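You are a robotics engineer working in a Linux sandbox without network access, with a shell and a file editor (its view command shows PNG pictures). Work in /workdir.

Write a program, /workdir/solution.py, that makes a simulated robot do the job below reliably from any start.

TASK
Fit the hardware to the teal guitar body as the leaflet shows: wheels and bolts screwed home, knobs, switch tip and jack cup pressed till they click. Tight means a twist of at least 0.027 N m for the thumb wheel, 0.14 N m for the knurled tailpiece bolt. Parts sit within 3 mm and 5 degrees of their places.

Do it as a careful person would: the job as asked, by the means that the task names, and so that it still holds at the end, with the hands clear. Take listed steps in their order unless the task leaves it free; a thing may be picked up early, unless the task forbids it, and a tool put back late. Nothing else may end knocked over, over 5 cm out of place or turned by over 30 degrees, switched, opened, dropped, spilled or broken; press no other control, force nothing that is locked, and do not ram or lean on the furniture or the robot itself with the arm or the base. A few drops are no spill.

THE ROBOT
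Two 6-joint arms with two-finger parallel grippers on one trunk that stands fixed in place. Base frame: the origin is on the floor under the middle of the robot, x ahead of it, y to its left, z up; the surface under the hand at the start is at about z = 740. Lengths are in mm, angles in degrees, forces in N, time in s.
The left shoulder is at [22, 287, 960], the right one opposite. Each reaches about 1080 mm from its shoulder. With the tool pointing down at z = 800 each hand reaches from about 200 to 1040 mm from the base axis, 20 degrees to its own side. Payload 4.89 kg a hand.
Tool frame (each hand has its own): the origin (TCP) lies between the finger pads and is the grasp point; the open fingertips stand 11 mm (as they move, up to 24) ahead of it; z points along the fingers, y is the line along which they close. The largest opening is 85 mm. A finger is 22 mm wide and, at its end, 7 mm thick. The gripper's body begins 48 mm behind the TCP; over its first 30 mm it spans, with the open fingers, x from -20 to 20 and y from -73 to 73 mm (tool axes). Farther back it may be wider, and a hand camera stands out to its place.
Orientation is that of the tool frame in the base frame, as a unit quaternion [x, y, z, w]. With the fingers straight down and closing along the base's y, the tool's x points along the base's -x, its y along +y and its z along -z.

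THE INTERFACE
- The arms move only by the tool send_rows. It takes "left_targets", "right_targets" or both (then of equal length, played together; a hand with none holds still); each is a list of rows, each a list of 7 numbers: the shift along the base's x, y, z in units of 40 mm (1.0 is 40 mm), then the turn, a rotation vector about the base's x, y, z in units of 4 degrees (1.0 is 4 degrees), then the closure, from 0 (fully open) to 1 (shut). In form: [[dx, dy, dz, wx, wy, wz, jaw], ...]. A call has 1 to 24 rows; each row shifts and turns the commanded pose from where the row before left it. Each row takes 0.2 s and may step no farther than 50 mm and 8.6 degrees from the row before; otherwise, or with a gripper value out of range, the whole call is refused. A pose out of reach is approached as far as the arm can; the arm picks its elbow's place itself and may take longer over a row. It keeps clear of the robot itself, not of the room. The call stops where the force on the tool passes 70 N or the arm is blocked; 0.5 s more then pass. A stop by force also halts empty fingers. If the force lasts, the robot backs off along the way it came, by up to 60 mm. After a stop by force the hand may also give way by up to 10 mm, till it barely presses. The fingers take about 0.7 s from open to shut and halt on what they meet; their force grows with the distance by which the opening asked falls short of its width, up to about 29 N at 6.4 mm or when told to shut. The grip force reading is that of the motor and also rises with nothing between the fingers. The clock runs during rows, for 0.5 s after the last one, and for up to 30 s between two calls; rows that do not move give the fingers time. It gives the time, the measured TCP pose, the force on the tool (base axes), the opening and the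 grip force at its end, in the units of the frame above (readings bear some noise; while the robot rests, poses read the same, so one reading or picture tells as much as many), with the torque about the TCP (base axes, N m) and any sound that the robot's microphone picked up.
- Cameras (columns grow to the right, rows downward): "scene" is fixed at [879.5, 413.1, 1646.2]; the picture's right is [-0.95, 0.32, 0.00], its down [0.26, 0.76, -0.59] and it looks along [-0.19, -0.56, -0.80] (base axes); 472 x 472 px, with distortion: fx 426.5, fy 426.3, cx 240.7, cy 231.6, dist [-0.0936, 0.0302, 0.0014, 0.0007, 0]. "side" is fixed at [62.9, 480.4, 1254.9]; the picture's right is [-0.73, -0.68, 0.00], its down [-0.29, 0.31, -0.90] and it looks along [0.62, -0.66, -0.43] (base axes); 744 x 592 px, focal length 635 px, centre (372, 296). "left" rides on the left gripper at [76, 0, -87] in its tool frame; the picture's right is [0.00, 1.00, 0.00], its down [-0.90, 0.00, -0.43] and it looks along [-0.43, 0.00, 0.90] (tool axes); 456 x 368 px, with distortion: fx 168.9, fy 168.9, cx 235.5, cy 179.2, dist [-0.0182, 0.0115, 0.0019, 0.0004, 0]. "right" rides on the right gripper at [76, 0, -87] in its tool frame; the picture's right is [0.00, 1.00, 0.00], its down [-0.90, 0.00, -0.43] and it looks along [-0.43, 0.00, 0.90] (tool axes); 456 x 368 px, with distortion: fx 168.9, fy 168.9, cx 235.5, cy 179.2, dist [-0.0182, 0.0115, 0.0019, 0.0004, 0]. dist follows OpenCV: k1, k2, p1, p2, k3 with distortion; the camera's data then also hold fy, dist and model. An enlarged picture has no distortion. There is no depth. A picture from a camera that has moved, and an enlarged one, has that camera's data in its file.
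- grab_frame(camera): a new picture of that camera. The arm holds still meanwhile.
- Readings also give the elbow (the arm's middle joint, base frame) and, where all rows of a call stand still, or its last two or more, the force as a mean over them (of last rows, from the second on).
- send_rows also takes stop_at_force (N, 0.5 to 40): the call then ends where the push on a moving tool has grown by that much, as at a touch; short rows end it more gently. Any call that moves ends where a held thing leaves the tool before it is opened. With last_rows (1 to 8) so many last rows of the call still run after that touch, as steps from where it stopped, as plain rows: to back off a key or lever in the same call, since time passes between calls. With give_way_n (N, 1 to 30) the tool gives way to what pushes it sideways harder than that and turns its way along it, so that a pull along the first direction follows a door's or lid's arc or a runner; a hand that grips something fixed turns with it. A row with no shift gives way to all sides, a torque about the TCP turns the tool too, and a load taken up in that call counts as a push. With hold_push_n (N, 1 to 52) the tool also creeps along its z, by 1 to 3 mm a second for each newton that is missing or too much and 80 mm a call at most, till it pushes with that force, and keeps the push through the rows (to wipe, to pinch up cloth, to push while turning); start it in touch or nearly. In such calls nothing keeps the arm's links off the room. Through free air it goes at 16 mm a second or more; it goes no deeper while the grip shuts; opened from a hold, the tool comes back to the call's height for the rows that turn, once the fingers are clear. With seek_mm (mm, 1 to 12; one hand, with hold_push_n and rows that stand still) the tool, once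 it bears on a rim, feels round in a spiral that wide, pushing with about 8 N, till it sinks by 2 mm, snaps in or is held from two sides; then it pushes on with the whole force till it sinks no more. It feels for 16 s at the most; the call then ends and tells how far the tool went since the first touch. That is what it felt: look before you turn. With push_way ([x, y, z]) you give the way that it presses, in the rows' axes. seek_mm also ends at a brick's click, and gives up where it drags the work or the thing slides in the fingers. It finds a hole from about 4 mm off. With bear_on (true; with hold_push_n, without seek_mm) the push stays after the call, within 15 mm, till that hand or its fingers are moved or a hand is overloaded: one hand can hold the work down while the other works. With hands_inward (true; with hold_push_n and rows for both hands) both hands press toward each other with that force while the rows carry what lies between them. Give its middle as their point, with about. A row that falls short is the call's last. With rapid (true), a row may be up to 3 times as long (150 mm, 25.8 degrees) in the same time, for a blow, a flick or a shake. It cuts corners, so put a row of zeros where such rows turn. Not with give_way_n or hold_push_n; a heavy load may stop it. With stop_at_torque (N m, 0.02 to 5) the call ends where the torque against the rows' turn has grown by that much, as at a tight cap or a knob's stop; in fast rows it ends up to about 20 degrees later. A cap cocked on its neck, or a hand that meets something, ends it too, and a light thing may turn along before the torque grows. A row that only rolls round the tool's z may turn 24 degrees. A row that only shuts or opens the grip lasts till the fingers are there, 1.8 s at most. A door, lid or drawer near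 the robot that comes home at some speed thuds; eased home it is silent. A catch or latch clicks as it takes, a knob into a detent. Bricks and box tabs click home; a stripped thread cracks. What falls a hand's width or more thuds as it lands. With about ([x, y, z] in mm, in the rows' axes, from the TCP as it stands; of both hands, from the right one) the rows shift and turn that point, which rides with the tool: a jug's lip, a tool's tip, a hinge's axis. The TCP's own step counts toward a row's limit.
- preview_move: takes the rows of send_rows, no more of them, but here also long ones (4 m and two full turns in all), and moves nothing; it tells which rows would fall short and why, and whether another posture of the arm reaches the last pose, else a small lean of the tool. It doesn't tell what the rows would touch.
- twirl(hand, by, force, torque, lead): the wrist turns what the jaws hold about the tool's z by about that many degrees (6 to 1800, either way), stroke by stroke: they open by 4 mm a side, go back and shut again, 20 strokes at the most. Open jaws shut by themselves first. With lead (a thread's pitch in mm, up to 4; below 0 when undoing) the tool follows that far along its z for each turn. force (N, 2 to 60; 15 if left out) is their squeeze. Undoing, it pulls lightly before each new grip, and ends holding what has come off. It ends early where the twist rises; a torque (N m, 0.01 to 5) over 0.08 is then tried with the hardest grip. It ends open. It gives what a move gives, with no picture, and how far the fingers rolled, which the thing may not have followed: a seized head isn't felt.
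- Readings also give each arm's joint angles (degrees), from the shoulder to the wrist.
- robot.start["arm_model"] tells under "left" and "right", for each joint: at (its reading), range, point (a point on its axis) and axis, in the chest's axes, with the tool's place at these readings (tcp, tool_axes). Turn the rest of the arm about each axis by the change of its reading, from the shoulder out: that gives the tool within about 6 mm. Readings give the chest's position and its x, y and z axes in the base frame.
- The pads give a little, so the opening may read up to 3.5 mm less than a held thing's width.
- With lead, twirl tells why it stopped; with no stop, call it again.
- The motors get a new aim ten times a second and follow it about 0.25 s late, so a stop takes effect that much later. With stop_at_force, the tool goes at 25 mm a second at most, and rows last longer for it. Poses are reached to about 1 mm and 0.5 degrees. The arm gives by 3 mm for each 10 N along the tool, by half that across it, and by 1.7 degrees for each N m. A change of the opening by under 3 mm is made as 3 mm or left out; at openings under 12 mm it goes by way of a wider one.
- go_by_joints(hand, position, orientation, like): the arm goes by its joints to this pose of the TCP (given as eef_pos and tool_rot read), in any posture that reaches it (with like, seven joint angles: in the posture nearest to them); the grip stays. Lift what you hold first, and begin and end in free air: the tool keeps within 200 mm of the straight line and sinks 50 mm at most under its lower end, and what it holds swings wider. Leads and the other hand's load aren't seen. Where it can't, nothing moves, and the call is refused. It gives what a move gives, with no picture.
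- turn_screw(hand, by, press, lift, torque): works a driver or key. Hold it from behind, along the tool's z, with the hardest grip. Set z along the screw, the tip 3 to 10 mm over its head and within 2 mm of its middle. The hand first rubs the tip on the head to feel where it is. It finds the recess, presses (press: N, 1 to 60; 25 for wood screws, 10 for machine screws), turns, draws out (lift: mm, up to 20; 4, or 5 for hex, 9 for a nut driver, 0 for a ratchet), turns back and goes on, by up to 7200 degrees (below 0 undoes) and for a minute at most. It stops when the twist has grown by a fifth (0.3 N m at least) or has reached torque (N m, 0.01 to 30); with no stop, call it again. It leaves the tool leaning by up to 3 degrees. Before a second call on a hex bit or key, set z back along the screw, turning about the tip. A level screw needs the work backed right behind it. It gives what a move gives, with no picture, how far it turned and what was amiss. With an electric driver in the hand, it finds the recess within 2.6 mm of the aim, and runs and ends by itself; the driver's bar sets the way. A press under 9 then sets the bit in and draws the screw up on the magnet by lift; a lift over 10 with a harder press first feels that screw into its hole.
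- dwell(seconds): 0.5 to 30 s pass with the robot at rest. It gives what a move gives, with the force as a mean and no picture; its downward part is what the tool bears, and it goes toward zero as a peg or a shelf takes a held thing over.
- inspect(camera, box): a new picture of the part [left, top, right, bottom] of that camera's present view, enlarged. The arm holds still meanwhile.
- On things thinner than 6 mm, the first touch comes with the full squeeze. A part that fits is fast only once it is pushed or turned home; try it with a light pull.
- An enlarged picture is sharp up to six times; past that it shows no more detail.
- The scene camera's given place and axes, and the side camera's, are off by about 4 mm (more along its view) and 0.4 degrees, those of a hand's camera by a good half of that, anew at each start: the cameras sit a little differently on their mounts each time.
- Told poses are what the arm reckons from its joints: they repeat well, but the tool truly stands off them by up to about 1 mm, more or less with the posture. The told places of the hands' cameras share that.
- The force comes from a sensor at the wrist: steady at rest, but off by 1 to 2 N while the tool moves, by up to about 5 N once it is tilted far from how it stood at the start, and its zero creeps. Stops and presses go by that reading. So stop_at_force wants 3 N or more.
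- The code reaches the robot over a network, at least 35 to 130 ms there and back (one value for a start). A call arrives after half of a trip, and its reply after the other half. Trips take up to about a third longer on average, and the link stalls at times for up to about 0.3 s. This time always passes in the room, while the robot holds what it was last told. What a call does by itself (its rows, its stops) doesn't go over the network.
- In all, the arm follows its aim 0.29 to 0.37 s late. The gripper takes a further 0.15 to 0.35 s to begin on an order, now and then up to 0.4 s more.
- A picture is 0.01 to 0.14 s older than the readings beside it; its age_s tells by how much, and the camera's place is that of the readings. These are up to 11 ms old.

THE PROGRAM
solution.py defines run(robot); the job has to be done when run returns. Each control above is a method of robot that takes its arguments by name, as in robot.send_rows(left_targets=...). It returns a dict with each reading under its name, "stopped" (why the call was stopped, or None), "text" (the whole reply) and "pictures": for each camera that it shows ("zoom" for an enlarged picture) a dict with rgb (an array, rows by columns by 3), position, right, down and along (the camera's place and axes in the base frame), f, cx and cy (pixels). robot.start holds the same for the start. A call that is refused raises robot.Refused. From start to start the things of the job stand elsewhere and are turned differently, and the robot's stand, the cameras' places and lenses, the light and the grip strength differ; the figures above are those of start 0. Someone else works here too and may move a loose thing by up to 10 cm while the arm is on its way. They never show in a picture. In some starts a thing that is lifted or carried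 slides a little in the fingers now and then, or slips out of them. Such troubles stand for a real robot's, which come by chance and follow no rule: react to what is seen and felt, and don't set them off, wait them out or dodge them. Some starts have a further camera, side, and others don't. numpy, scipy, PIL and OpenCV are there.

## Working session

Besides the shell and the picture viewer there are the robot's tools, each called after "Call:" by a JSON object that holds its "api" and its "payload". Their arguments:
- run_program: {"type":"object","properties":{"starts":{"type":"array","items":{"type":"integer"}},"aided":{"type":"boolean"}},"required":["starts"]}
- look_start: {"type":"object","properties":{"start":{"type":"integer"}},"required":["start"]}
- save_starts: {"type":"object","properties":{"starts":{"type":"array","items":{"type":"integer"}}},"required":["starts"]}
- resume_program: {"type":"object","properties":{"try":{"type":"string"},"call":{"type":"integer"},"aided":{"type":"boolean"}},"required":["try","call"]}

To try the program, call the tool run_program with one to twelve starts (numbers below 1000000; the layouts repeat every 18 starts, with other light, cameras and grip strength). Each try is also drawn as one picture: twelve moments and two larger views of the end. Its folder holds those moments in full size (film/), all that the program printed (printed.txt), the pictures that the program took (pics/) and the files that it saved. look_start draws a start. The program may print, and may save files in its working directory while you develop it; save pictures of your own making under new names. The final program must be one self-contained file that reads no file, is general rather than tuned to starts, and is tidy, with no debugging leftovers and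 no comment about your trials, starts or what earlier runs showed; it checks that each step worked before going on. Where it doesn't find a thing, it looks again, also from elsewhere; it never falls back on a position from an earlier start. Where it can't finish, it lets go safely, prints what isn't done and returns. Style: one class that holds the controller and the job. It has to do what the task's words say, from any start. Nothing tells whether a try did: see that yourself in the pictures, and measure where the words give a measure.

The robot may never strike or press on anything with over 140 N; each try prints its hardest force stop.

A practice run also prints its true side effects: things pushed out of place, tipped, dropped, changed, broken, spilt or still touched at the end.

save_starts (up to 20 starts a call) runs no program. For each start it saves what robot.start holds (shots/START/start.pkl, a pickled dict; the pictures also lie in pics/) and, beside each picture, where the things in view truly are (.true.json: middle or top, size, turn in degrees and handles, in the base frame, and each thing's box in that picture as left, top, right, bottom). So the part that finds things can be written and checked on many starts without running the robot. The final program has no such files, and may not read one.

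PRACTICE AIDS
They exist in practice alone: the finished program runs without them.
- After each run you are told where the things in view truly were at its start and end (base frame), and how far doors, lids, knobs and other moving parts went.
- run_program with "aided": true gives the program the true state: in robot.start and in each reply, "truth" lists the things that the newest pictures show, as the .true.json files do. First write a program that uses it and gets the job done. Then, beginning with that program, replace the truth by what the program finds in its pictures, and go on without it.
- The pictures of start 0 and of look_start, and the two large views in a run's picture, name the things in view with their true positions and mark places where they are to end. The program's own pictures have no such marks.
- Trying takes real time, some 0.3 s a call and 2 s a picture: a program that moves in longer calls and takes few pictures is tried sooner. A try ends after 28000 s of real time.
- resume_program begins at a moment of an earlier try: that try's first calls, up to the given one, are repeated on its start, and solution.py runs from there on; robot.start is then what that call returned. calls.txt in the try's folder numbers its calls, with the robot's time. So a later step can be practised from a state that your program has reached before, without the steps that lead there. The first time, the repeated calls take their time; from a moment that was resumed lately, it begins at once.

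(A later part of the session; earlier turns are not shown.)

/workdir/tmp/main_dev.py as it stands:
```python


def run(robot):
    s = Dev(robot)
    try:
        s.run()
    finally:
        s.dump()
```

```bash
cd /workdir && wc -l src/*.py tmp/dev.py tmp/main_dev.py && cat src/10_geometry.py src/20_shapes.py src/25_models.py
```

```text
  106 src/10_geometry.py
  104 src/20_shapes.py
  128 src/25_models.py
  160 src/30_vision.py
  137 src/35_finding.py
  250 src/40_motion.py
  151 src/45_survey.py
  200 src/50_handling.py
  156 src/60_job.py
   56 tmp/dev.py
    8 tmp/main_dev.py
 1456 total
"""Fits the hardware to the teal guitar body in the leaflet's order.

Lengths are mm and angles degrees. A pose is a 4 x 4 matrix in the base frame.
"""
import itertools
from types import SimpleNamespace

import cv2
import numpy as np
from scipy.optimize import least_squares
from scipy.spatial import ConvexHull
from scipy.spatial.transform import Rotation

UP = np.array([0.0, 0.0, 1.0])
inv = np.linalg.inv
norm = np.linalg.norm


# ---------------------------------------------------------------- geometry

def frame(place=(0, 0, 0), turn=(0, 0, 0)):
    """Pose from a place and a rotation vector."""
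    pose = np.eye(4)
    pose[:3, :3] = cv2.Rodrigues(np.radians(np.asarray(turn, float)))[0]
    pose[:3, 3] = place
    return pose


def upright(place, yaw=0.0):
    return frame(place, (0, 0, yaw))


def tool_pose(place, yaw=0.0, tilt=0.0):
    """Fingers down, closing level; a positive tilt lifts the hand's camera."""
    return upright(place, yaw) @ frame(turn=(0, 180 + tilt, 0))


def tool_angles(pose):
    """Yaw, tilt and sideways lean of a tool pose."""
    return Rotation.from_matrix(pose[:3, :3] @ np.diag([-1.0, 1.0, -1.0])).as_euler("ZYX", degrees=True)


def shifted(pose, shift):
    return frame(shift) @ pose


def raised(pose, height):
    return shifted(pose, UP * height)


def apply(pose, points):
    return np.asarray(points, float) @ pose[:3, :3].T + pose[:3, 3]


def turn_between(start, end):
    """Rotation vector, in base axes, that takes one pose's axes to another's."""
    return Rotation.from_matrix(end[:3, :3] @ start[:3, :3].T).as_rotvec(degrees=True)


def heading(vector):
    return np.degrees(np.arctan2(vector[1], vector[0]))


def lean(pose):
    return np.degrees(np.arccos(np.clip(pose[2, 2], -1, 1)))


def wrap(angle, period=360):
    return (angle + period / 2) % period - period / 2


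def unit(vectors):
    return vectors / np.maximum(norm(vectors, axis=-1, keepdims=True), 1e-9)


def arm_chain(model, angles):
    """Tool pose, joint points and joint axes, in the chest's axes, at these joint angles."""
    moved, points, axes = np.eye(4), [], []
    for point, axis, change in zip(model["point"], model["axis"], np.subtract(angles, model["at"])):
        points.append(apply(moved, point))
        axes.append(moved[:3, :3] @ axis)
        moved = moved @ frame(point, np.multiply(axis, change)) @ frame(np.negative(point))
    tool = frame(model["tcp"])
    tool[:3, :3] = np.transpose(model["tool_axes"])
    return moved @ tool, np.array(points), np.array(axes)


def arm_solve(model, target):
    """Joint angles and joint points for a tool pose in the chest's axes, or None."""
    angles = np.array(model["at"], float)
    low, high = np.transpose(model["range"])
    for _ in range(40):
        tool, points, axes = arm_chain(model, angles)
        error = np.r_[target[:3, 3] - tool[:3, 3], np.radians(turn_between(tool, target)) * 200]
        if norm(error) < 0.5:
            return angles, points
        jacobian = np.c_[np.cross(axes, tool[:3, 3] - points), axes * 200].T
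        step = np.degrees(np.linalg.solve(jacobian.T @ jacobian + 30 * np.eye(len(angles)), jacobian.T @ error))
        angles = np.clip(angles + step * min(1, 30 / abs(step).max()), low, high)
    return None


def facing(part, tool):
    """The part's pose, turned about its own axis so that the fingers close along its y."""
    across = part[:3, :3].T @ tool[:3, 1]
    return part @ upright((0, 0, 0), heading(across) - 90)


# ---------------------------------------------------------------- shapes

def outline(core, radius, spacing):
    """Points round a convex core (point, line or polygon) grown by a radius: (core points, normals)."""
    core = np.asarray(core, float)
    sides = np.roll(core, -1, axis=0) - core
    facing = np.arctan2(-sides[:, 0], sides[:, 1])
    bases, angles = [], []
    for k, corner in enumerate(core):
        sweep = (facing[k] - facing[k - 1]) % (2 * np.pi) or 2 * np.pi
        count = max(int(sweep * radius / spacing), int(sweep * 2.6)) if radius else 0
        angles += list(facing[k - 1] + sweep * (np.arange(count) + 0.5) / max(count, 1))
        bases += [corner] * count
        count = int(norm(sides[k]) / spacing)
        angles += [facing[k]] * count
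        bases += [corner + sides[k] * (i + 0.5) / count for i in range(count)]
    return np.array(bases), np.c_[np.cos(angles), np.sin(angles)]


def ring(core, radius, height, spacing):
    """Points and tangents of a level outline."""
    bases, normals = outline(core, radius, spacing)
    level = np.zeros(len(bases))
    return np.c_[bases + radius * normals, level + height], np.c_[-normals[:, 1], normals[:, 0], level]


def dot(x=0.0, y=0.0):
    return [(x, y)]


def box(half_x, half_y, x=0.0, y=0.0):
    return [(x + half_x, y + half_y), (x - half_x, y + half_y), (x - half_x, y - half_y), (x + half_x, y - half_y)]


def bar(half_length):
    return [(half_length, 0), (-half_length, 0)]


def hexagon(across, x=0.0, y=0.0):
    return [(x + across / 3 ** 0.5 * np.cos(a), y + across / 3 ** 0.5 * np.sin(a)) for a in np.arange(6) * np.pi / 3]


def hull(core, profile):
    """Half spaces of a convex solid."""
    around = np.exp(1j * np.arange(24) * np.pi / 12)
    points = [(x + r * a.real, y + r * a.imag, z) for x, y in core for r, z, *_ in profile for a in around]
    return np.unique(ConvexHull(points).equations.round(4), axis=0)


def shape(solids, marks=(), spacing=0.7):
    """A thing's model.

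    solids: (core, profile), a profile being (radius, height, is a crease) from the bottom up;
    marks: (core, radius, height) of holes and spots on its level faces.
    A ring that is no crease shows only where one of the two faces that meet in it is turned away.
    """
    rings = [(*ring(core, r, z, spacing), np.array([[0, 1], [0, -1]])) for core, r, z in marks]
    for core, profile in solids:
        faces = [(0, -1)] + [(z1 - z0, r0 - r1) for (r0, z0, _), (r1, z1, _) in zip(profile, profile[1:])] + [(0, 1)]
        for k, (r, z, crease) in enumerate(profile):
            rings.append((*ring(core, r, z, spacing), np.array([[0, 1], [0, -1]] if crease else faces[k:k + 2])))
    points, tangents = (np.vstack([entry[k] for entry in rings]) for k in (0, 1))
    slopes = np.concatenate([np.broadcast_to(faces, (len(found), 2, 2)) for found, _, faces in rings])
    normals = slopes[..., :1] * np.cross(tangents, UP)[:, None] + slopes[..., 1:] * UP
    return SimpleNamespace(solids=solids, spacing=spacing, hulls=[hull(*solid) for solid in solids],
                           points=points, tangents=tangents, normals=normals)


def hidden(points, eye, planes, slack):
    """Which points a convex solid, shrunk by slack, hides from the eye."""
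    at_point = points @ planes[:, :3].T + planes[:, 3] + slack
    change = eye @ planes[:, :3].T + planes[:, 3] + slack - at_point
    crossing = -at_point / np.where(abs(change) < 1e-9, 1e-9, change)
    enter = np.where(change <= -1e-9, crossing, 0).max(axis=1)
    leave = np.where(change > -1e-9, crossing, 1).min(axis=1)
    return enter < leave


def visible_edges(model, eye):
    """Points and tangents of the model's edges and contours as seen from the eye (its own frame)."""
    shows = np.einsum("nfk,nk->nf", model.normals, eye - model.points).prod(axis=1) < 0
    points, tangents = [model.points[shows]], [model.tangents[shows]]
    for core, profile in model.solids:
        for (r0, z0, _), (r1, z1, _) in zip(profile, profile[1:]):
            count = int(np.hypot(r1 - r0, z1 - z0) / model.spacing)
            if count < 2:
                continue
            for corner in np.asarray(core, float):
                to_eye = eye[:2] - corner
                cosine = (r0 + (r1 - r0) / (z1 - z0) * (eye[2] - z0)) / max(norm(to_eye), 1e-6)
                for side in (-1, 1) if abs(cosine) < 1 else ():
                    angle = np.arctan2(to_eye[1], to_eye[0]) + side * np.arccos(cosine)
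                    normal = np.array([np.cos(angle), np.sin(angle)])
                    if corner @ normal >= max(np.dot(core, normal)) - 1e-6:
                        low, high = np.r_[corner + r0 * normal, z0], np.r_[corner + r1 * normal, z1]
                        points.append(low + np.outer((np.arange(count) + 0.5) / count, high - low))
                        tangents.append(np.tile(unit(high - low), (count, 1)))
    points, tangents = np.vstack(points), np.vstack(tangents)
    seen = np.ones(len(points), bool)
    for planes in model.hulls:
        seen &= ~hidden(points, eye, planes, 0.05)
    return points[seen], tangents[seen]


def placed(planes, pose):
    """Half spaces of a solid that stands at this pose."""
    normals = planes[:, :3] @ pose[:3, :3].T
    return np.c_[normals, planes[:, 3] - normals @ pose[:3, 3]]


def hardware(name, count, solids, marks=(), spacing=0.7, **facts):
    model = shape(solids, marks, spacing)
    vars(model).update(name=name, count=count, long=False, rests=(0,), pitch=0, clicks=False,
                       height=model.points[:, 2].max(), radius=norm(model.points[:, :2], axis=1).max())
    vars(model).update(facts)
    return model


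def fingertip(opening):
    """How far the fingertips stand ahead of the TCP."""
    return np.interp(opening, (9, 25, 42, 64, 85), (24, 23.4, 21.7, 17.5, 10.5))


def grid(*axes):
    return np.stack(np.meshgrid(*axes), axis=-1).reshape(-1, len(axes))


def hand_points(width, opening):
    """Points of a hand whose fingers close from an opening to a width, in the tool frame."""
    tip = fingertip(width)
    half = np.vstack([
        grid(np.linspace(-11, 11, 9), np.linspace(width / 2 + 0.5, opening / 2 + 7, 5), tip - np.r_[0, 4, 9, 16, 25]),
        grid((-18, 0, 18), opening / 2 + np.r_[0, 10, 22], [tip - 35]),
        grid((-25, 0, 25), (0, 25, 50, 75), [-43]),
        grid((-70, -40, 45), (0, 40), (-72, -140, -210)),
        grid((60, 85, 110), (0, 20), (-70, -100, -130))])
    return np.vstack([half, half * (1, -1, 1)])


def finger_hulls(opening):
    """Half spaces of the two fingers and the palm, in the tool frame."""
    tip = fingertip(opening)
    pads = [hull(box(11, 3.7, 0, side * (opening / 2 + 3.7)), [(0.1, tip - 38), (0.1, tip)]) for side in (-1, 1)]
    links = [hull(box(18, 12, 0, side * (opening / 2 + 13)), [(0.1, -60), (0.1, tip - 36)]) for side in (-1, 1)]
    return pads + links + [hull(box(22, 73), [(0.1, -80), (0.1, -45)])]


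def assembly(things, marks=(), spacing=1.5):
    """One model of several upright things, each given as (place, model)."""
    return shape([(np.add(core, at[:2]), [(radius, height + at[2], crease) for radius, height, crease in profile])
                  for at, model in things for core, profile in model.solids], marks, spacing)


# ---------------------------------------------------------------- the job

TABLE = 740.0

# rests: the tilts at which a loose part can lie, the likeliest first. The fingers close on its width
# between the heights floor and hold. Over its site, its foot is first guided at the height entry,
# is let go at the height release and ends at the height seat.
PICKUP = hardware("pickup", 2, [(box(38.5, 13.5), [(4, 0, 1), (4, 25.5, 0), (3.3, 27.3, 0), (1.5, 28, 0)])],
                  [(dot(x), 2.3, 28) for x in np.arange(-25, 26, 10)], 1.5, long=True,
                  width=35, floor=15, hold=25, entry=0, release=-11.5, seat=-17)
WHEEL = hardware("thumb wheel", 2, [(dot(), [(9.9, 0, 1), (9.9, 4.5, 0), (9.5, 5, 1)])], [(dot(), 2.3, 5)],
                 width=20, floor=0.8, hold=4.5, entry=21, release=7, seat=3.9, pitch=0.7, twist=0.045)
BRIDGE = hardware("bridge", 1, [(bar(37.5), [(6.5, 0, 1), (6.5, 9.3, 1)]), (box(30, 2), [(0.3, 9.3, 0), (0.3, 13, 1)])],
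                  [(dot(x), 2.5, 9.3) for x in (-37, 37)], 1.0, long=True,
                  width=13, floor=1.5, hold=9, entry=21, release=9, seat=9)
TAILPIECE = hardware("tailpiece", 1, [(bar(42), [(9, 0, 1), (9, 13, 1)])], [(dot(x), 4.5, 13) for x in (-41, 41)], 1.0,
                     long=True, width=18, floor=2, hold=12, entry=0, release=0, seat=0)
BOLT = hardware("tailpiece bolt", 2,
                [(dot(), [(3.95, 0, 1), (3.95, 22.8, 0)]), (dot(), [(9.95, 22.8, 1), (9.95, 30, 0), (9.2, 31, 1)])],
                rests=(75, 180), width=20, floor=23.8, hold=30, entry=13, release=-1, seat=-9.7, pitch=1.25, twist=0.2)
ORANGE_KNOB, BLACK_KNOB = (
    hardware(colour + " knob", 2, [(dot(), [(12.5, 0, 1), (12.5, 1.5, 0)]), (dot(), [(11.8, 1.5, 0), (11.4, 14.5, 0), (10.5, 16, 1)])],
             [(dot(), 3.1, 0)], rests=(0, 94, 180), width=23.5, floor=4, hold=14, entry=14, release=8.5, seat=3.5, clicks=True)
    for colour in ("orange", "black"))
RING = hardware("switch ring", 1, [(dot(), [(17.5, 0, 1), (17.5, 2, 1)])], [(dot(), 6.3, 2)],
                width=35, floor=-2, hold=2, entry=7, release=4.5, seat=0)
TIP = hardware("switch tip", 1, [(dot(), [(4.85, 0, 1), (6, 10.5, 0), (6, 15.8, 1), (3.9, 18, 0)])], [(dot(), 1.9, 0)], 0.5,
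               rests=(84, 0), width=12, floor=7, hold=14, entry=22, release=16.5, seat=10.5, clicks=True)
CUP = hardware("jack cup", 1, [(dot(), [(9.15, 0, 1), (9.15, 15, 0)]), (dot(), [(14, 15, 1), (14, 17.4, 0), (13.45, 18, 1)])],
               [(dot(), 3.2, 22)], rests=(72, 180, 0), width=28, floor=13, hold=17.5, entry=0, release=-10, seat=-15, clicks=True)
HARDWARE = [PICKUP, WHEEL, BRIDGE, TAILPIECE, BOLT, ORANGE_KNOB, BLACK_KNOB, RING, TIP, CUP]

# The body's frame lies on its top face, midway between the tailpiece holes; the neck is toward -y.
BODY_HEIGHT = 45
BODY_OUTLINE = [(116, -320), (99, -322), (54, -294), (-32, -298), (-50, -269), (-117, -267), (-131, -235), (-110, -129),
                (-121, -98), (-156, -39), (-165, 10), (-150, 68), (-103, 105), (-25, 126), (62, 121), (119, 97), (148, 69),
                (164, 15), (149, -54), (122, -103), (114, -140), (143, -239), (144, -267)]
BODY_MIDDLE = (0, -98, 0)
CAVITIES, POSTS, HOLES = [(0, -88), (0, -184)], [(-37, -46), (37, -46)], [(-41, 0), (41, 0)]
ORANGE_POTS, BLACK_POTS = [(-98, -66), (-125, -21)], [(-85, 12), (-112, 57)]
SWITCH, JACK = (83, -246), (-45, 82)
SPARE_PLACES = [(45, 62), (10, 72), (100, -10), (-20, -135)]
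BODY_MARKS = [(box(38.65, 13.65, *at), 4.35, 0) for at in CAVITIES] + [(dot(*at), 4.3, 0) for at in HOLES] + [(dot(*JACK), 9.5, 0)]

CAVITY = shape([], [(box(38.65, 13.65), 4.35, 0)], 1.0)
POST = shape([(dot(), [(2, 0, 1), (2, 20.1, 0), (1.1, 21, 1)])], spacing=0.4)
POST_PAIR = assembly([((x, 0, z), model) for x in (-37, 37) for model, z in ((POST, 0), (WHEEL, WHEEL.seat))], spacing=0.6)
HOLE_PAIR = shape([], [(dot(*at), 4.3, 0) for at in HOLES], 0.5)
TAILPIECE_HOLE = shape([], [(dot(), 4.5, 13)], 0.5)
POT = shape([(hexagon(12), [(0, 0, 0), (0, 3, 1)]), (dot(), [(3, 3, 0), (3, 13.2, 1), (2.2, 14, 1)])], spacing=0.4)
LEVER = shape([(dot(), [(6, 0, 1), (6, 6.15, 0), (5.15, 7, 1)]), (dot(), [(1.75, 7, 0), (1.75, 21.5, 0), (1.25, 22, 1)])],
              spacing=0.4)
JACK_HOLE = shape([], [(dot(), 9.5, 0)])
STUDS = [((*at, 0), model) for model, places in ((POST, POSTS), (POT, ORANGE_POTS + BLACK_POTS), (LEVER, [SWITCH])) for at in places]

# The leaflet's steps: the part, its place on the body and the feature that is seen there.
STEPS = [(model, at, feature) for model, places, feature in (
    (PICKUP, CAVITIES, CAVITY), (WHEEL, POSTS, POST), (BRIDGE, [(0, -46)], POST_PAIR), (TAILPIECE, [(0, 0)], HOLE_PAIR),
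    (BOLT, HOLES, TAILPIECE_HOLE), (ORANGE_KNOB, ORANGE_POTS, POT), (BLACK_KNOB, BLACK_POTS, POT),
    (RING, [SWITCH], LEVER), (TIP, [SWITCH], LEVER), (CUP, [JACK], JACK_HOLE)) for at in places]

# The tray's frame lies in the middle of its top face.
TRAY_HEIGHT, TRAY_OUTLINE = 16, box(108, 50)
TRAY = shape([(TRAY_OUTLINE, [(0, -TRAY_HEIGHT, 1), (0, 0, 1)])], spacing=2)
PEGS = shape([(dot(*at), [(radius, 0, 1), (radius, height, 1)]) for at, radius, height in
              [((-80.5, 0), 8, 8), ((-80.5, 0), 6, 15), ((22.5, 25), 2, 10)]
              + [((-32.5, y), radius, height) for y in (-25, 25) for radius, height in ((5, 8), (2, 16))]])
TRAY_SEATS = ([(RING, frame((-80.5, 0, 8))), (TIP, frame((22.5, 25, 0))), (CUP, frame((22.5, -25, -8)))]
              + [(model, frame((x, y, z))) for model, x, z in ((WHEEL, -32.5, 8), (BOLT, 82.5, -13)) for y in (-25, 25)])
LEANING_WHEELS = [[upright((-32.5, y, 0), yaw) @ frame((12, 0, 4.5), (0, 26, 0)) for yaw in range(0, 360, 20)] for y in (-25, 25)]

# The leaflet, with a margin; its frame lies in the middle of its foot, with x pointing to its back.
LEAFLET = shape([(box(100 - x / 2, 220, 92 + x / 2), [(0, 0, 1), (0, 1.73 * x + 25, 1)]) for x in range(0, 150, 10)], spacing=20)

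# Where to look for the parts, in the body's frame: the first round, then farther afield.
LOOKOUTS = [(-120, -370), (190, -370), (30, 220), (-150, 180), (200, 180)]
MORE_LOOKOUTS = [(-130, -100), (150, -100), (-100, 450), (200, 450), (40, -420)]
```

```bash
cd /workdir && cat src/30_vision.py src/35_finding.py
```

```text
# ---------------------------------------------------------------- vision

COLOUR_WEIGHT = np.array([1.0, 1.5, 1.5])
EDGE_NOISE, EDGE_CLEAR = 0.5, 2.0


def camera_pose(picture):
    pose = frame(picture["position"])
    pose[:3, :3] = Rotation.from_matrix(np.transpose([picture[axis] for axis in ("right", "down", "along")])).as_matrix()
    return pose


def make_view(picture, pose, screens=()):
    """A picture with its camera; screens are the half spaces of solids that hide things in it."""
    rgb, focal, centre = picture["rgb"], picture["f"], np.array([picture["cx"], picture["cy"]])
    if picture.get("dist") is not None:
        rgb = cv2.undistort(rgb, np.array([[focal, 0, centre[0]], [0, focal, centre[1]], [0, 0, 1]]), np.array(picture["dist"]))
    lab = cv2.GaussianBlur(cv2.cvtColor(rgb.astype(np.float32) / 255, cv2.COLOR_RGB2Lab), (0, 0), 1.0)
    return SimpleNamespace(rgb=rgb, lab=lab, pose=pose, focal=focal, centre=centre, screens=list(screens),
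                           size=np.array(rgb.shape[1::-1]), slopes=None)


def project(view, points):
    local = (np.asarray(points, float) - view.pose[:3, 3]) @ view.pose[:3, :3]
    return local[..., :2] / np.maximum(local[..., 2:], 1.0) * view.focal + view.centre


def on_plane(view, pixels, height):
    """Where the rays of these pixels meet a level plane."""
    flat = (np.asarray(pixels, float) - view.centre) / view.focal
    rays = np.concatenate([flat, np.ones(flat.shape[:-1] + (1,))], axis=-1) @ view.pose[:3, :3].T
    return view.pose[:3, 3] + rays * (height - view.pose[2, 3]) / rays[..., 2:]


def sample(image, pixels):
    return cv2.remap(image, pixels.astype(np.float32), None, cv2.INTER_LINEAR, borderMode=cv2.BORDER_REPLICATE)


def in_sight(view, points):
    pixels = project(view, points)
    seen = np.all((pixels > 3) & (pixels < view.size - 4), axis=-1)
    for planes in view.screens:
        seen &= ~hidden(points, view.pose[:3, 3], planes, -0.6)
    return seen


def edges_in_view(view, model, pose):
    """The model's edge points that the view shows, with their pixels and their normals there."""
    local, tangents = visible_edges(model, apply(inv(pose), view.pose[:3, 3]))
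    seen = in_sight(view, apply(pose, local))
    local, tangents = local[seen], tangents[seen]
    pixels = project(view, apply(pose, local))
    along = unit(project(view, apply(pose, local + 0.01 * tangents)) - pixels)
    return local, pixels, np.c_[along[:, 1], -along[:, 0]]


def match_edges(view, pixels, normals, reach):
    """For each edge point, the offset (px) along its normal to the picture's edge, and how clear that is."""
    steps = np.arange(-reach - 1, reach + 1.01, 0.5)
    line = pixels[:, None] + normals[:, None] * steps[None, :, None]
    along = normals[:, None, ::-1] * (-1.5, 1.5)
    before, middle, after = (sample(view.lab, line + k * along) for k in (-1, 0, 1))
    profile = (before + middle + after) / 3
    slope = norm((profile[:, 2:] - profile[:, :-2]) * COLOUR_WEIGHT, axis=2)
    askew = norm((after - before) * COLOUR_WEIGHT, axis=2)[:, 2:-2] / 3
    left, peak, right, steps = slope[:, :-2], slope[:, 1:-1], slope[:, 2:], steps[2:-2]
    excess = np.maximum(peak - askew - EDGE_NOISE, 0)
    clarity = np.where((peak >= left) & (peak > right), excess / (excess + EDGE_CLEAR), 0)
    best = np.arange(len(pixels)), np.argmax(clarity * np.exp(-0.7 * (steps / reach) ** 2), axis=1)
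    bend = np.minimum(left[best] - 2 * peak[best] + right[best], -1e-6)
    return steps[best[1]] + np.clip(0.25 * (left[best] - right[best]) / bend, -0.5, 0.5), clarity[best]


def traced(view, model, pose):
    """The model's edge points, the pixels where they show, and the normals there, weighted by clarity."""
    points, pixels, normals = edges_in_view(view, model, pose)
    offsets, clarity = match_edges(view, pixels, normals, 2)
    return points, pixels + normals * offsets[:, None], normals * clarity[:, None]


def support(views, model, pose):
    """How well the pictures bear out the model's edges at this pose, from 0 to 1."""
    scores = []
    for view in views:
        _, pixels, normals = edges_in_view(view, model, pose)
        if len(pixels):
            offsets, clarity = match_edges(view, pixels, normals, 2)
            scores += list(np.minimum(clarity * 1.5, 1) * np.exp(-0.5 * (offsets / 1.3) ** 2))
    return np.sum(scores) / max(len(scores), 15)


def refine(views, model, pose, spread, reaches=(6, 4, 3, 2, 2)):
    """Fits the model's edges to the pictures'. spread: the pose's play in its own six axes."""
    start, change = pose, np.zeros(6)
    free = np.flatnonzero(spread)
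    prior = np.diag(1 / np.asarray(spread, float)[free] ** 2)
    for reach in reaches:
        rows, offsets, clarity = [], [], []
        for view in views:
            local, pixels, normals = edges_in_view(view, model, pose)
            if len(local):
                nudged = [start @ frame(*(change + 0.01 * np.eye(6)[k]).reshape(2, 3)) for k in free]
                rows.append(np.transpose([((project(view, apply(other, local)) - pixels) * normals).sum(axis=1) * 100
                                          for other in nudged]))
                for collected, found in zip((offsets, clarity), match_edges(view, pixels, normals, reach)):
                    collected.append(found)
        if not rows:
            break
        rows, offsets, clarity = np.vstack(rows), np.concatenate(offsets), np.concatenate(clarity)
        step = np.zeros(len(free))
        for _ in range(5):
            weights = 0.3 * clarity / (1 + ((offsets - rows @ step) / (0.35 * reach)) ** 2) ** 2
            step = np.linalg.solve(rows.T * weights @ rows + prior, rows.T * weights @ offsets - prior @ change[free])
        change[free] += step
        pose = start @ frame(*change.reshape(2, 3))
    return pose


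def edge_maps(view):
    """Clarity of the picture's edges for each of twelve directions."""
    if view.slopes is None:
        across, down = (cv2.Sobel(view.lab, cv2.CV_32F, *order, scale=1 / 8) * COLOUR_WEIGHT.astype(np.float32)
                        for order in ((1, 0), (0, 1)))
        slopes = [norm(across * np.float32(np.cos(a)) + down * np.float32(np.sin(a)), axis=2)
                  for a in np.arange(12) * np.pi / 12]
        excess = [np.maximum(slopes[k] - 1.5 * slopes[k - 6] - EDGE_NOISE, 0) for k in range(12)]
        view.slopes = np.array([cv2.dilate(e / (e + EDGE_CLEAR), np.ones((2, 2))) for e in excess])
    return view.slopes


def scan(view, model, poses, radius, keep=4):
    """The most promising of these poses when slid by up to radius in their level plane."""
    maps, found = edge_maps(view), []
    for pose in poses:
        _, pixels, normals = edges_in_view(view, model, pose)
        if len(pixels) < 15:
            continue
        thin = slice(None, None, len(pixels) // 160 + 1)
        bins = np.round(np.arctan2(normals[thin, 1], normals[thin, 0]) * 12 / np.pi).astype(int) % 12
        middle = project(view, pose[:3, 3])
        span = int(radius * view.focal / norm(pose[:3, 3] - view.pose[:3, 3])) + 1
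        score = np.zeros((2 * span + 1, 2 * span + 1), np.float32)
        for k, (u, v) in zip(bins, np.round(pixels[thin]).astype(int)):
            top, left = max(span - v, 0), max(span - u, 0)
            patch = maps[k, max(v - span, 0):v + span + 1, max(u - span, 0):u + span + 1]
            score[top:top + patch.shape[0], left:left + patch.shape[1]] += patch
        for _ in range(keep):
            v, u = np.unravel_index(score.argmax(), score.shape)
            place = on_plane(view, middle + (u - span, v - span), pose[2, 3])
            found.append((score[v, u] / len(bins), shifted(pose, place - pose[:3, 3])))
            cv2.circle(score, (int(u), int(v)), 4, 0, -1)
    return [pose for _, pose in sorted(found, key=lambda pair: -pair[0])[:keep]]


def locate(views, model, poses, radius, spread, keep=4):
    """Best fit near the given poses, as (pose, support)."""
    fits = [refine(views, model, pose, spread) for pose in scan(views[0], model, poses, radius, keep)]
    return max(((pose, support(views, model, pose)) for pose in fits), key=lambda fit: fit[1], default=(poses[0], 0.0))


# ---------------------------------------------------------------- finding things

MAP_CORNER, MAP_SIZE, CELL = np.array([-200, -1200]), (2400, 1700), 4


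def teal(lab):
    return (lab[..., 1] < -9) & (abs(lab[..., 2]) < -1.2 * lab[..., 1])


def plan_view(view, image, height):
    """The image laid out on the map at a height, in cells of CELL mm; zero where the view shows nothing."""
    places = grid(*(MAP_CORNER[k] + np.arange(0, MAP_SIZE[1 - k], CELL) for k in (0, 1)), [height])
    shows = in_sight(view, places)
    columns = MAP_SIZE[1] // CELL
    return sample(image.astype(np.float32), project(view, places).reshape(-1, columns, 2)) * shows.reshape(-1, columns)


def match_patches(plan, patches, height, yaws):
    """Pose and score at which weighted outlines, given as (corners, weight), best cover a plan view."""
    half = int(max(norm(corners, axis=1).max() for corners, _ in patches) / CELL) + 1
    fits = []
    for yaw in yaws:
        pattern = np.zeros((2 * half + 1, 2 * half + 1), np.float32)
        for corners, weight in patches:
            corners = np.dot(corners, upright((0, 0, 0), yaw)[:2, :2].T) / CELL + half
            cv2.fillPoly(pattern, [np.round(corners * 16).astype(np.int32)], weight, shift=4)
        _, score, _, at = cv2.minMaxLoc(cv2.filter2D(plan, -1, pattern / abs(pattern).sum(), borderType=cv2.BORDER_CONSTANT))
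        fits.append((upright((*(MAP_CORNER + np.multiply(at, CELL)), height), yaw), score))
    return max(fits, key=lambda fit: fit[1])


def rough_body(view):
    """Pose of the body from its colour and outline, and how well they match."""
    corners = np.array(BODY_OUTLINE, float)
    middle = corners.mean(axis=0)
    plan = plan_view(view, teal(view.lab) * 2 - 1, TABLE + BODY_HEIGHT)
    pose, score = match_patches(plan, [((corners - middle) * 1.2, -1), (corners - middle, 1)], TABLE + BODY_HEIGHT, range(0, 360, 4))
    return pose @ frame((*-middle, 0)), score


def mosaic(views, point, half, cell=0.6):
    """Joins pictures taken from one place into a view straight down on a square round a point."""
    pose = frame(views[0].pose[:3, 3], (180, 0, 0))
    local, size = apply(inv(pose), point), int(2 * half / cell)
    picture = {"f": local[2] / cell, "cx": size / 2 - local[0] / cell, "cy": size / 2 - local[1] / cell,
               "rgb": np.zeros((size, size, 3), np.uint8)}
    places = on_plane(make_view(picture, pose), grid(np.arange(size), np.arange(size)), point[2]).reshape(size, size, 3)
    total, weights = 0, 0
    for view in views:
        pixels = project(view, places)
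        weight = np.clip(np.minimum(pixels, view.size - 1 - pixels).min(axis=-1, keepdims=True), 0.01, 30)
        total, weights = total + weight * sample(view.rgb, pixels), weights + weight
    picture["rgb"] = np.round(total / weights).astype(np.uint8)
    return make_view(picture, pose, views[0].screens)


def woodness(view):
    """From 1 where the picture has the table's colour to -1 where it is grey or white."""
    yellow = view.lab[..., 2]
    return np.clip(5 * (yellow / np.percentile(yellow, 88) - 0.55), -1, 1)


def find_leaflet(view):
    """Pose of the middle of the leaflet's foot, with x pointing to its back, and how well it matches."""
    paper = -woodness(view)
    paper[(paper > 0) & (view.lab[..., 0] < 0.7 * np.percentile(view.lab[..., 0], 70))] = 0
    patches = [(box(12, 208, 13), 1), (box(12, 210, -13), -1)]
    patches += [(box(12, 18, 13, side * y), weight) for side in (-1, 1) for y, weight in ((192, 3), (236, -3))]
    return match_patches(plan_view(view, paper, TABLE), patches, TABLE, range(-40, 41, 2))


def find_table_end(view, middle):
    """The y at which the table ends to the right of a point, and how clear that edge is."""
    column, row = ((middle[:2] - MAP_CORNER) / CELL).astype(int)
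    profile = plan_view(view, woodness(view), TABLE)[:row, column - 35:column + 45].mean(axis=1)
    steps = np.convolve(profile, np.repeat([0.1, -0.1], 5), "valid")
    return MAP_CORNER[1] + CELL * (steps.argmax() + 4.5), steps.max()


def tones(view):
    """Yellowness and lightness of each pixel, as shares of the wood's."""
    tone = view.lab[..., 2] / (view.lab[..., 0] + 16)
    wood = tone > min(0.2, np.percentile(tone, 98))
    return tone / np.median(tone[wood]), view.lab[..., 0] / np.median(view.lab[..., 0][wood])


def silhouette(view, model, pose):
    mask = np.zeros(view.size[::-1], np.uint8)
    for core, profile in model.solids:
        points = apply(pose, np.vstack([ring(core, radius, height, 3)[0] for radius, height, _ in profile]))
        cv2.fillConvexPoly(mask, cv2.convexHull(np.round(project(view, points)).astype(np.int32)), 1)
    return mask


def stencil(mask):
    """Weights that compare a silhouette with a band round it."""
    band = cv2.dilate(mask, np.ones((13, 13))) - cv2.dilate(mask, np.ones((3, 3)))
    return (mask / max(mask.sum(), 1) - band / max(band.sum(), 1)).astype(np.float32)


def resting(model, tilt, yaw):
    """Pose of a part that rests on a level face, with its middle over the origin."""
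    pose = upright((0, 0, 0), yaw) @ frame(turn=(0, tilt, 0)) @ frame((0, 0, -model.height / 2))
    return raised(pose, -apply(pose, model.points)[:, 2].min())


def blobs(view, likeness, model, tilt, count):
    """Pixels and yaws at which a resting part's silhouette best covers the pixels that are like it."""
    below = frame((*view.pose[:2, 3], TABLE))
    half = int(view.focal * (max(model.radius, model.height) + 10) / (view.pose[2, 3] - TABLE))
    patch = SimpleNamespace(**{**vars(view), "centre": np.array([half, half]), "size": np.array([2 * half + 1] * 2)})
    yaws = range(0, 180, 10) if model.long or tilt % 180 else [0]
    scores = np.array([cv2.filter2D(likeness, -1, stencil(silhouette(patch, model, below @ resting(model, tilt, yaw))))
                       for yaw in yaws])
    best, found = scores.max(axis=0), []
    while len(found) < count and best.max() > 0.3:
        row, column = np.unravel_index(best.argmax(), best.shape)
        found.append(((column, row), yaws[scores[:, row, column].argmax()]))
        cv2.circle(best, (int(column), int(row)), half // 2, 0, -1)
    return found


def is_orange(view, mask):
    return np.percentile((tones(view)[0] + view.lab[..., 1] / 5)[cv2.erode(mask, np.ones((3, 3))) > 0], 85) > 2.5


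def overlap(one, other):
    """Whether the middle of either part lies within the other."""
    return any((planes @ inv(a.pose) @ b.pose @ (0, 0, b.model.height / 2, 1)).max() < 4
               for a, b in ((one, other), (other, one)) for planes in a.model.hulls)


def play(model, pose):
    """How far a loose part's pose is left free in a fit."""
    return (3, 3, 0.7, 0, 0, 4 * model.long) if abs(pose[2, 2]) > 0.99 else (3, 3, 2, 6, 6, 0)
```

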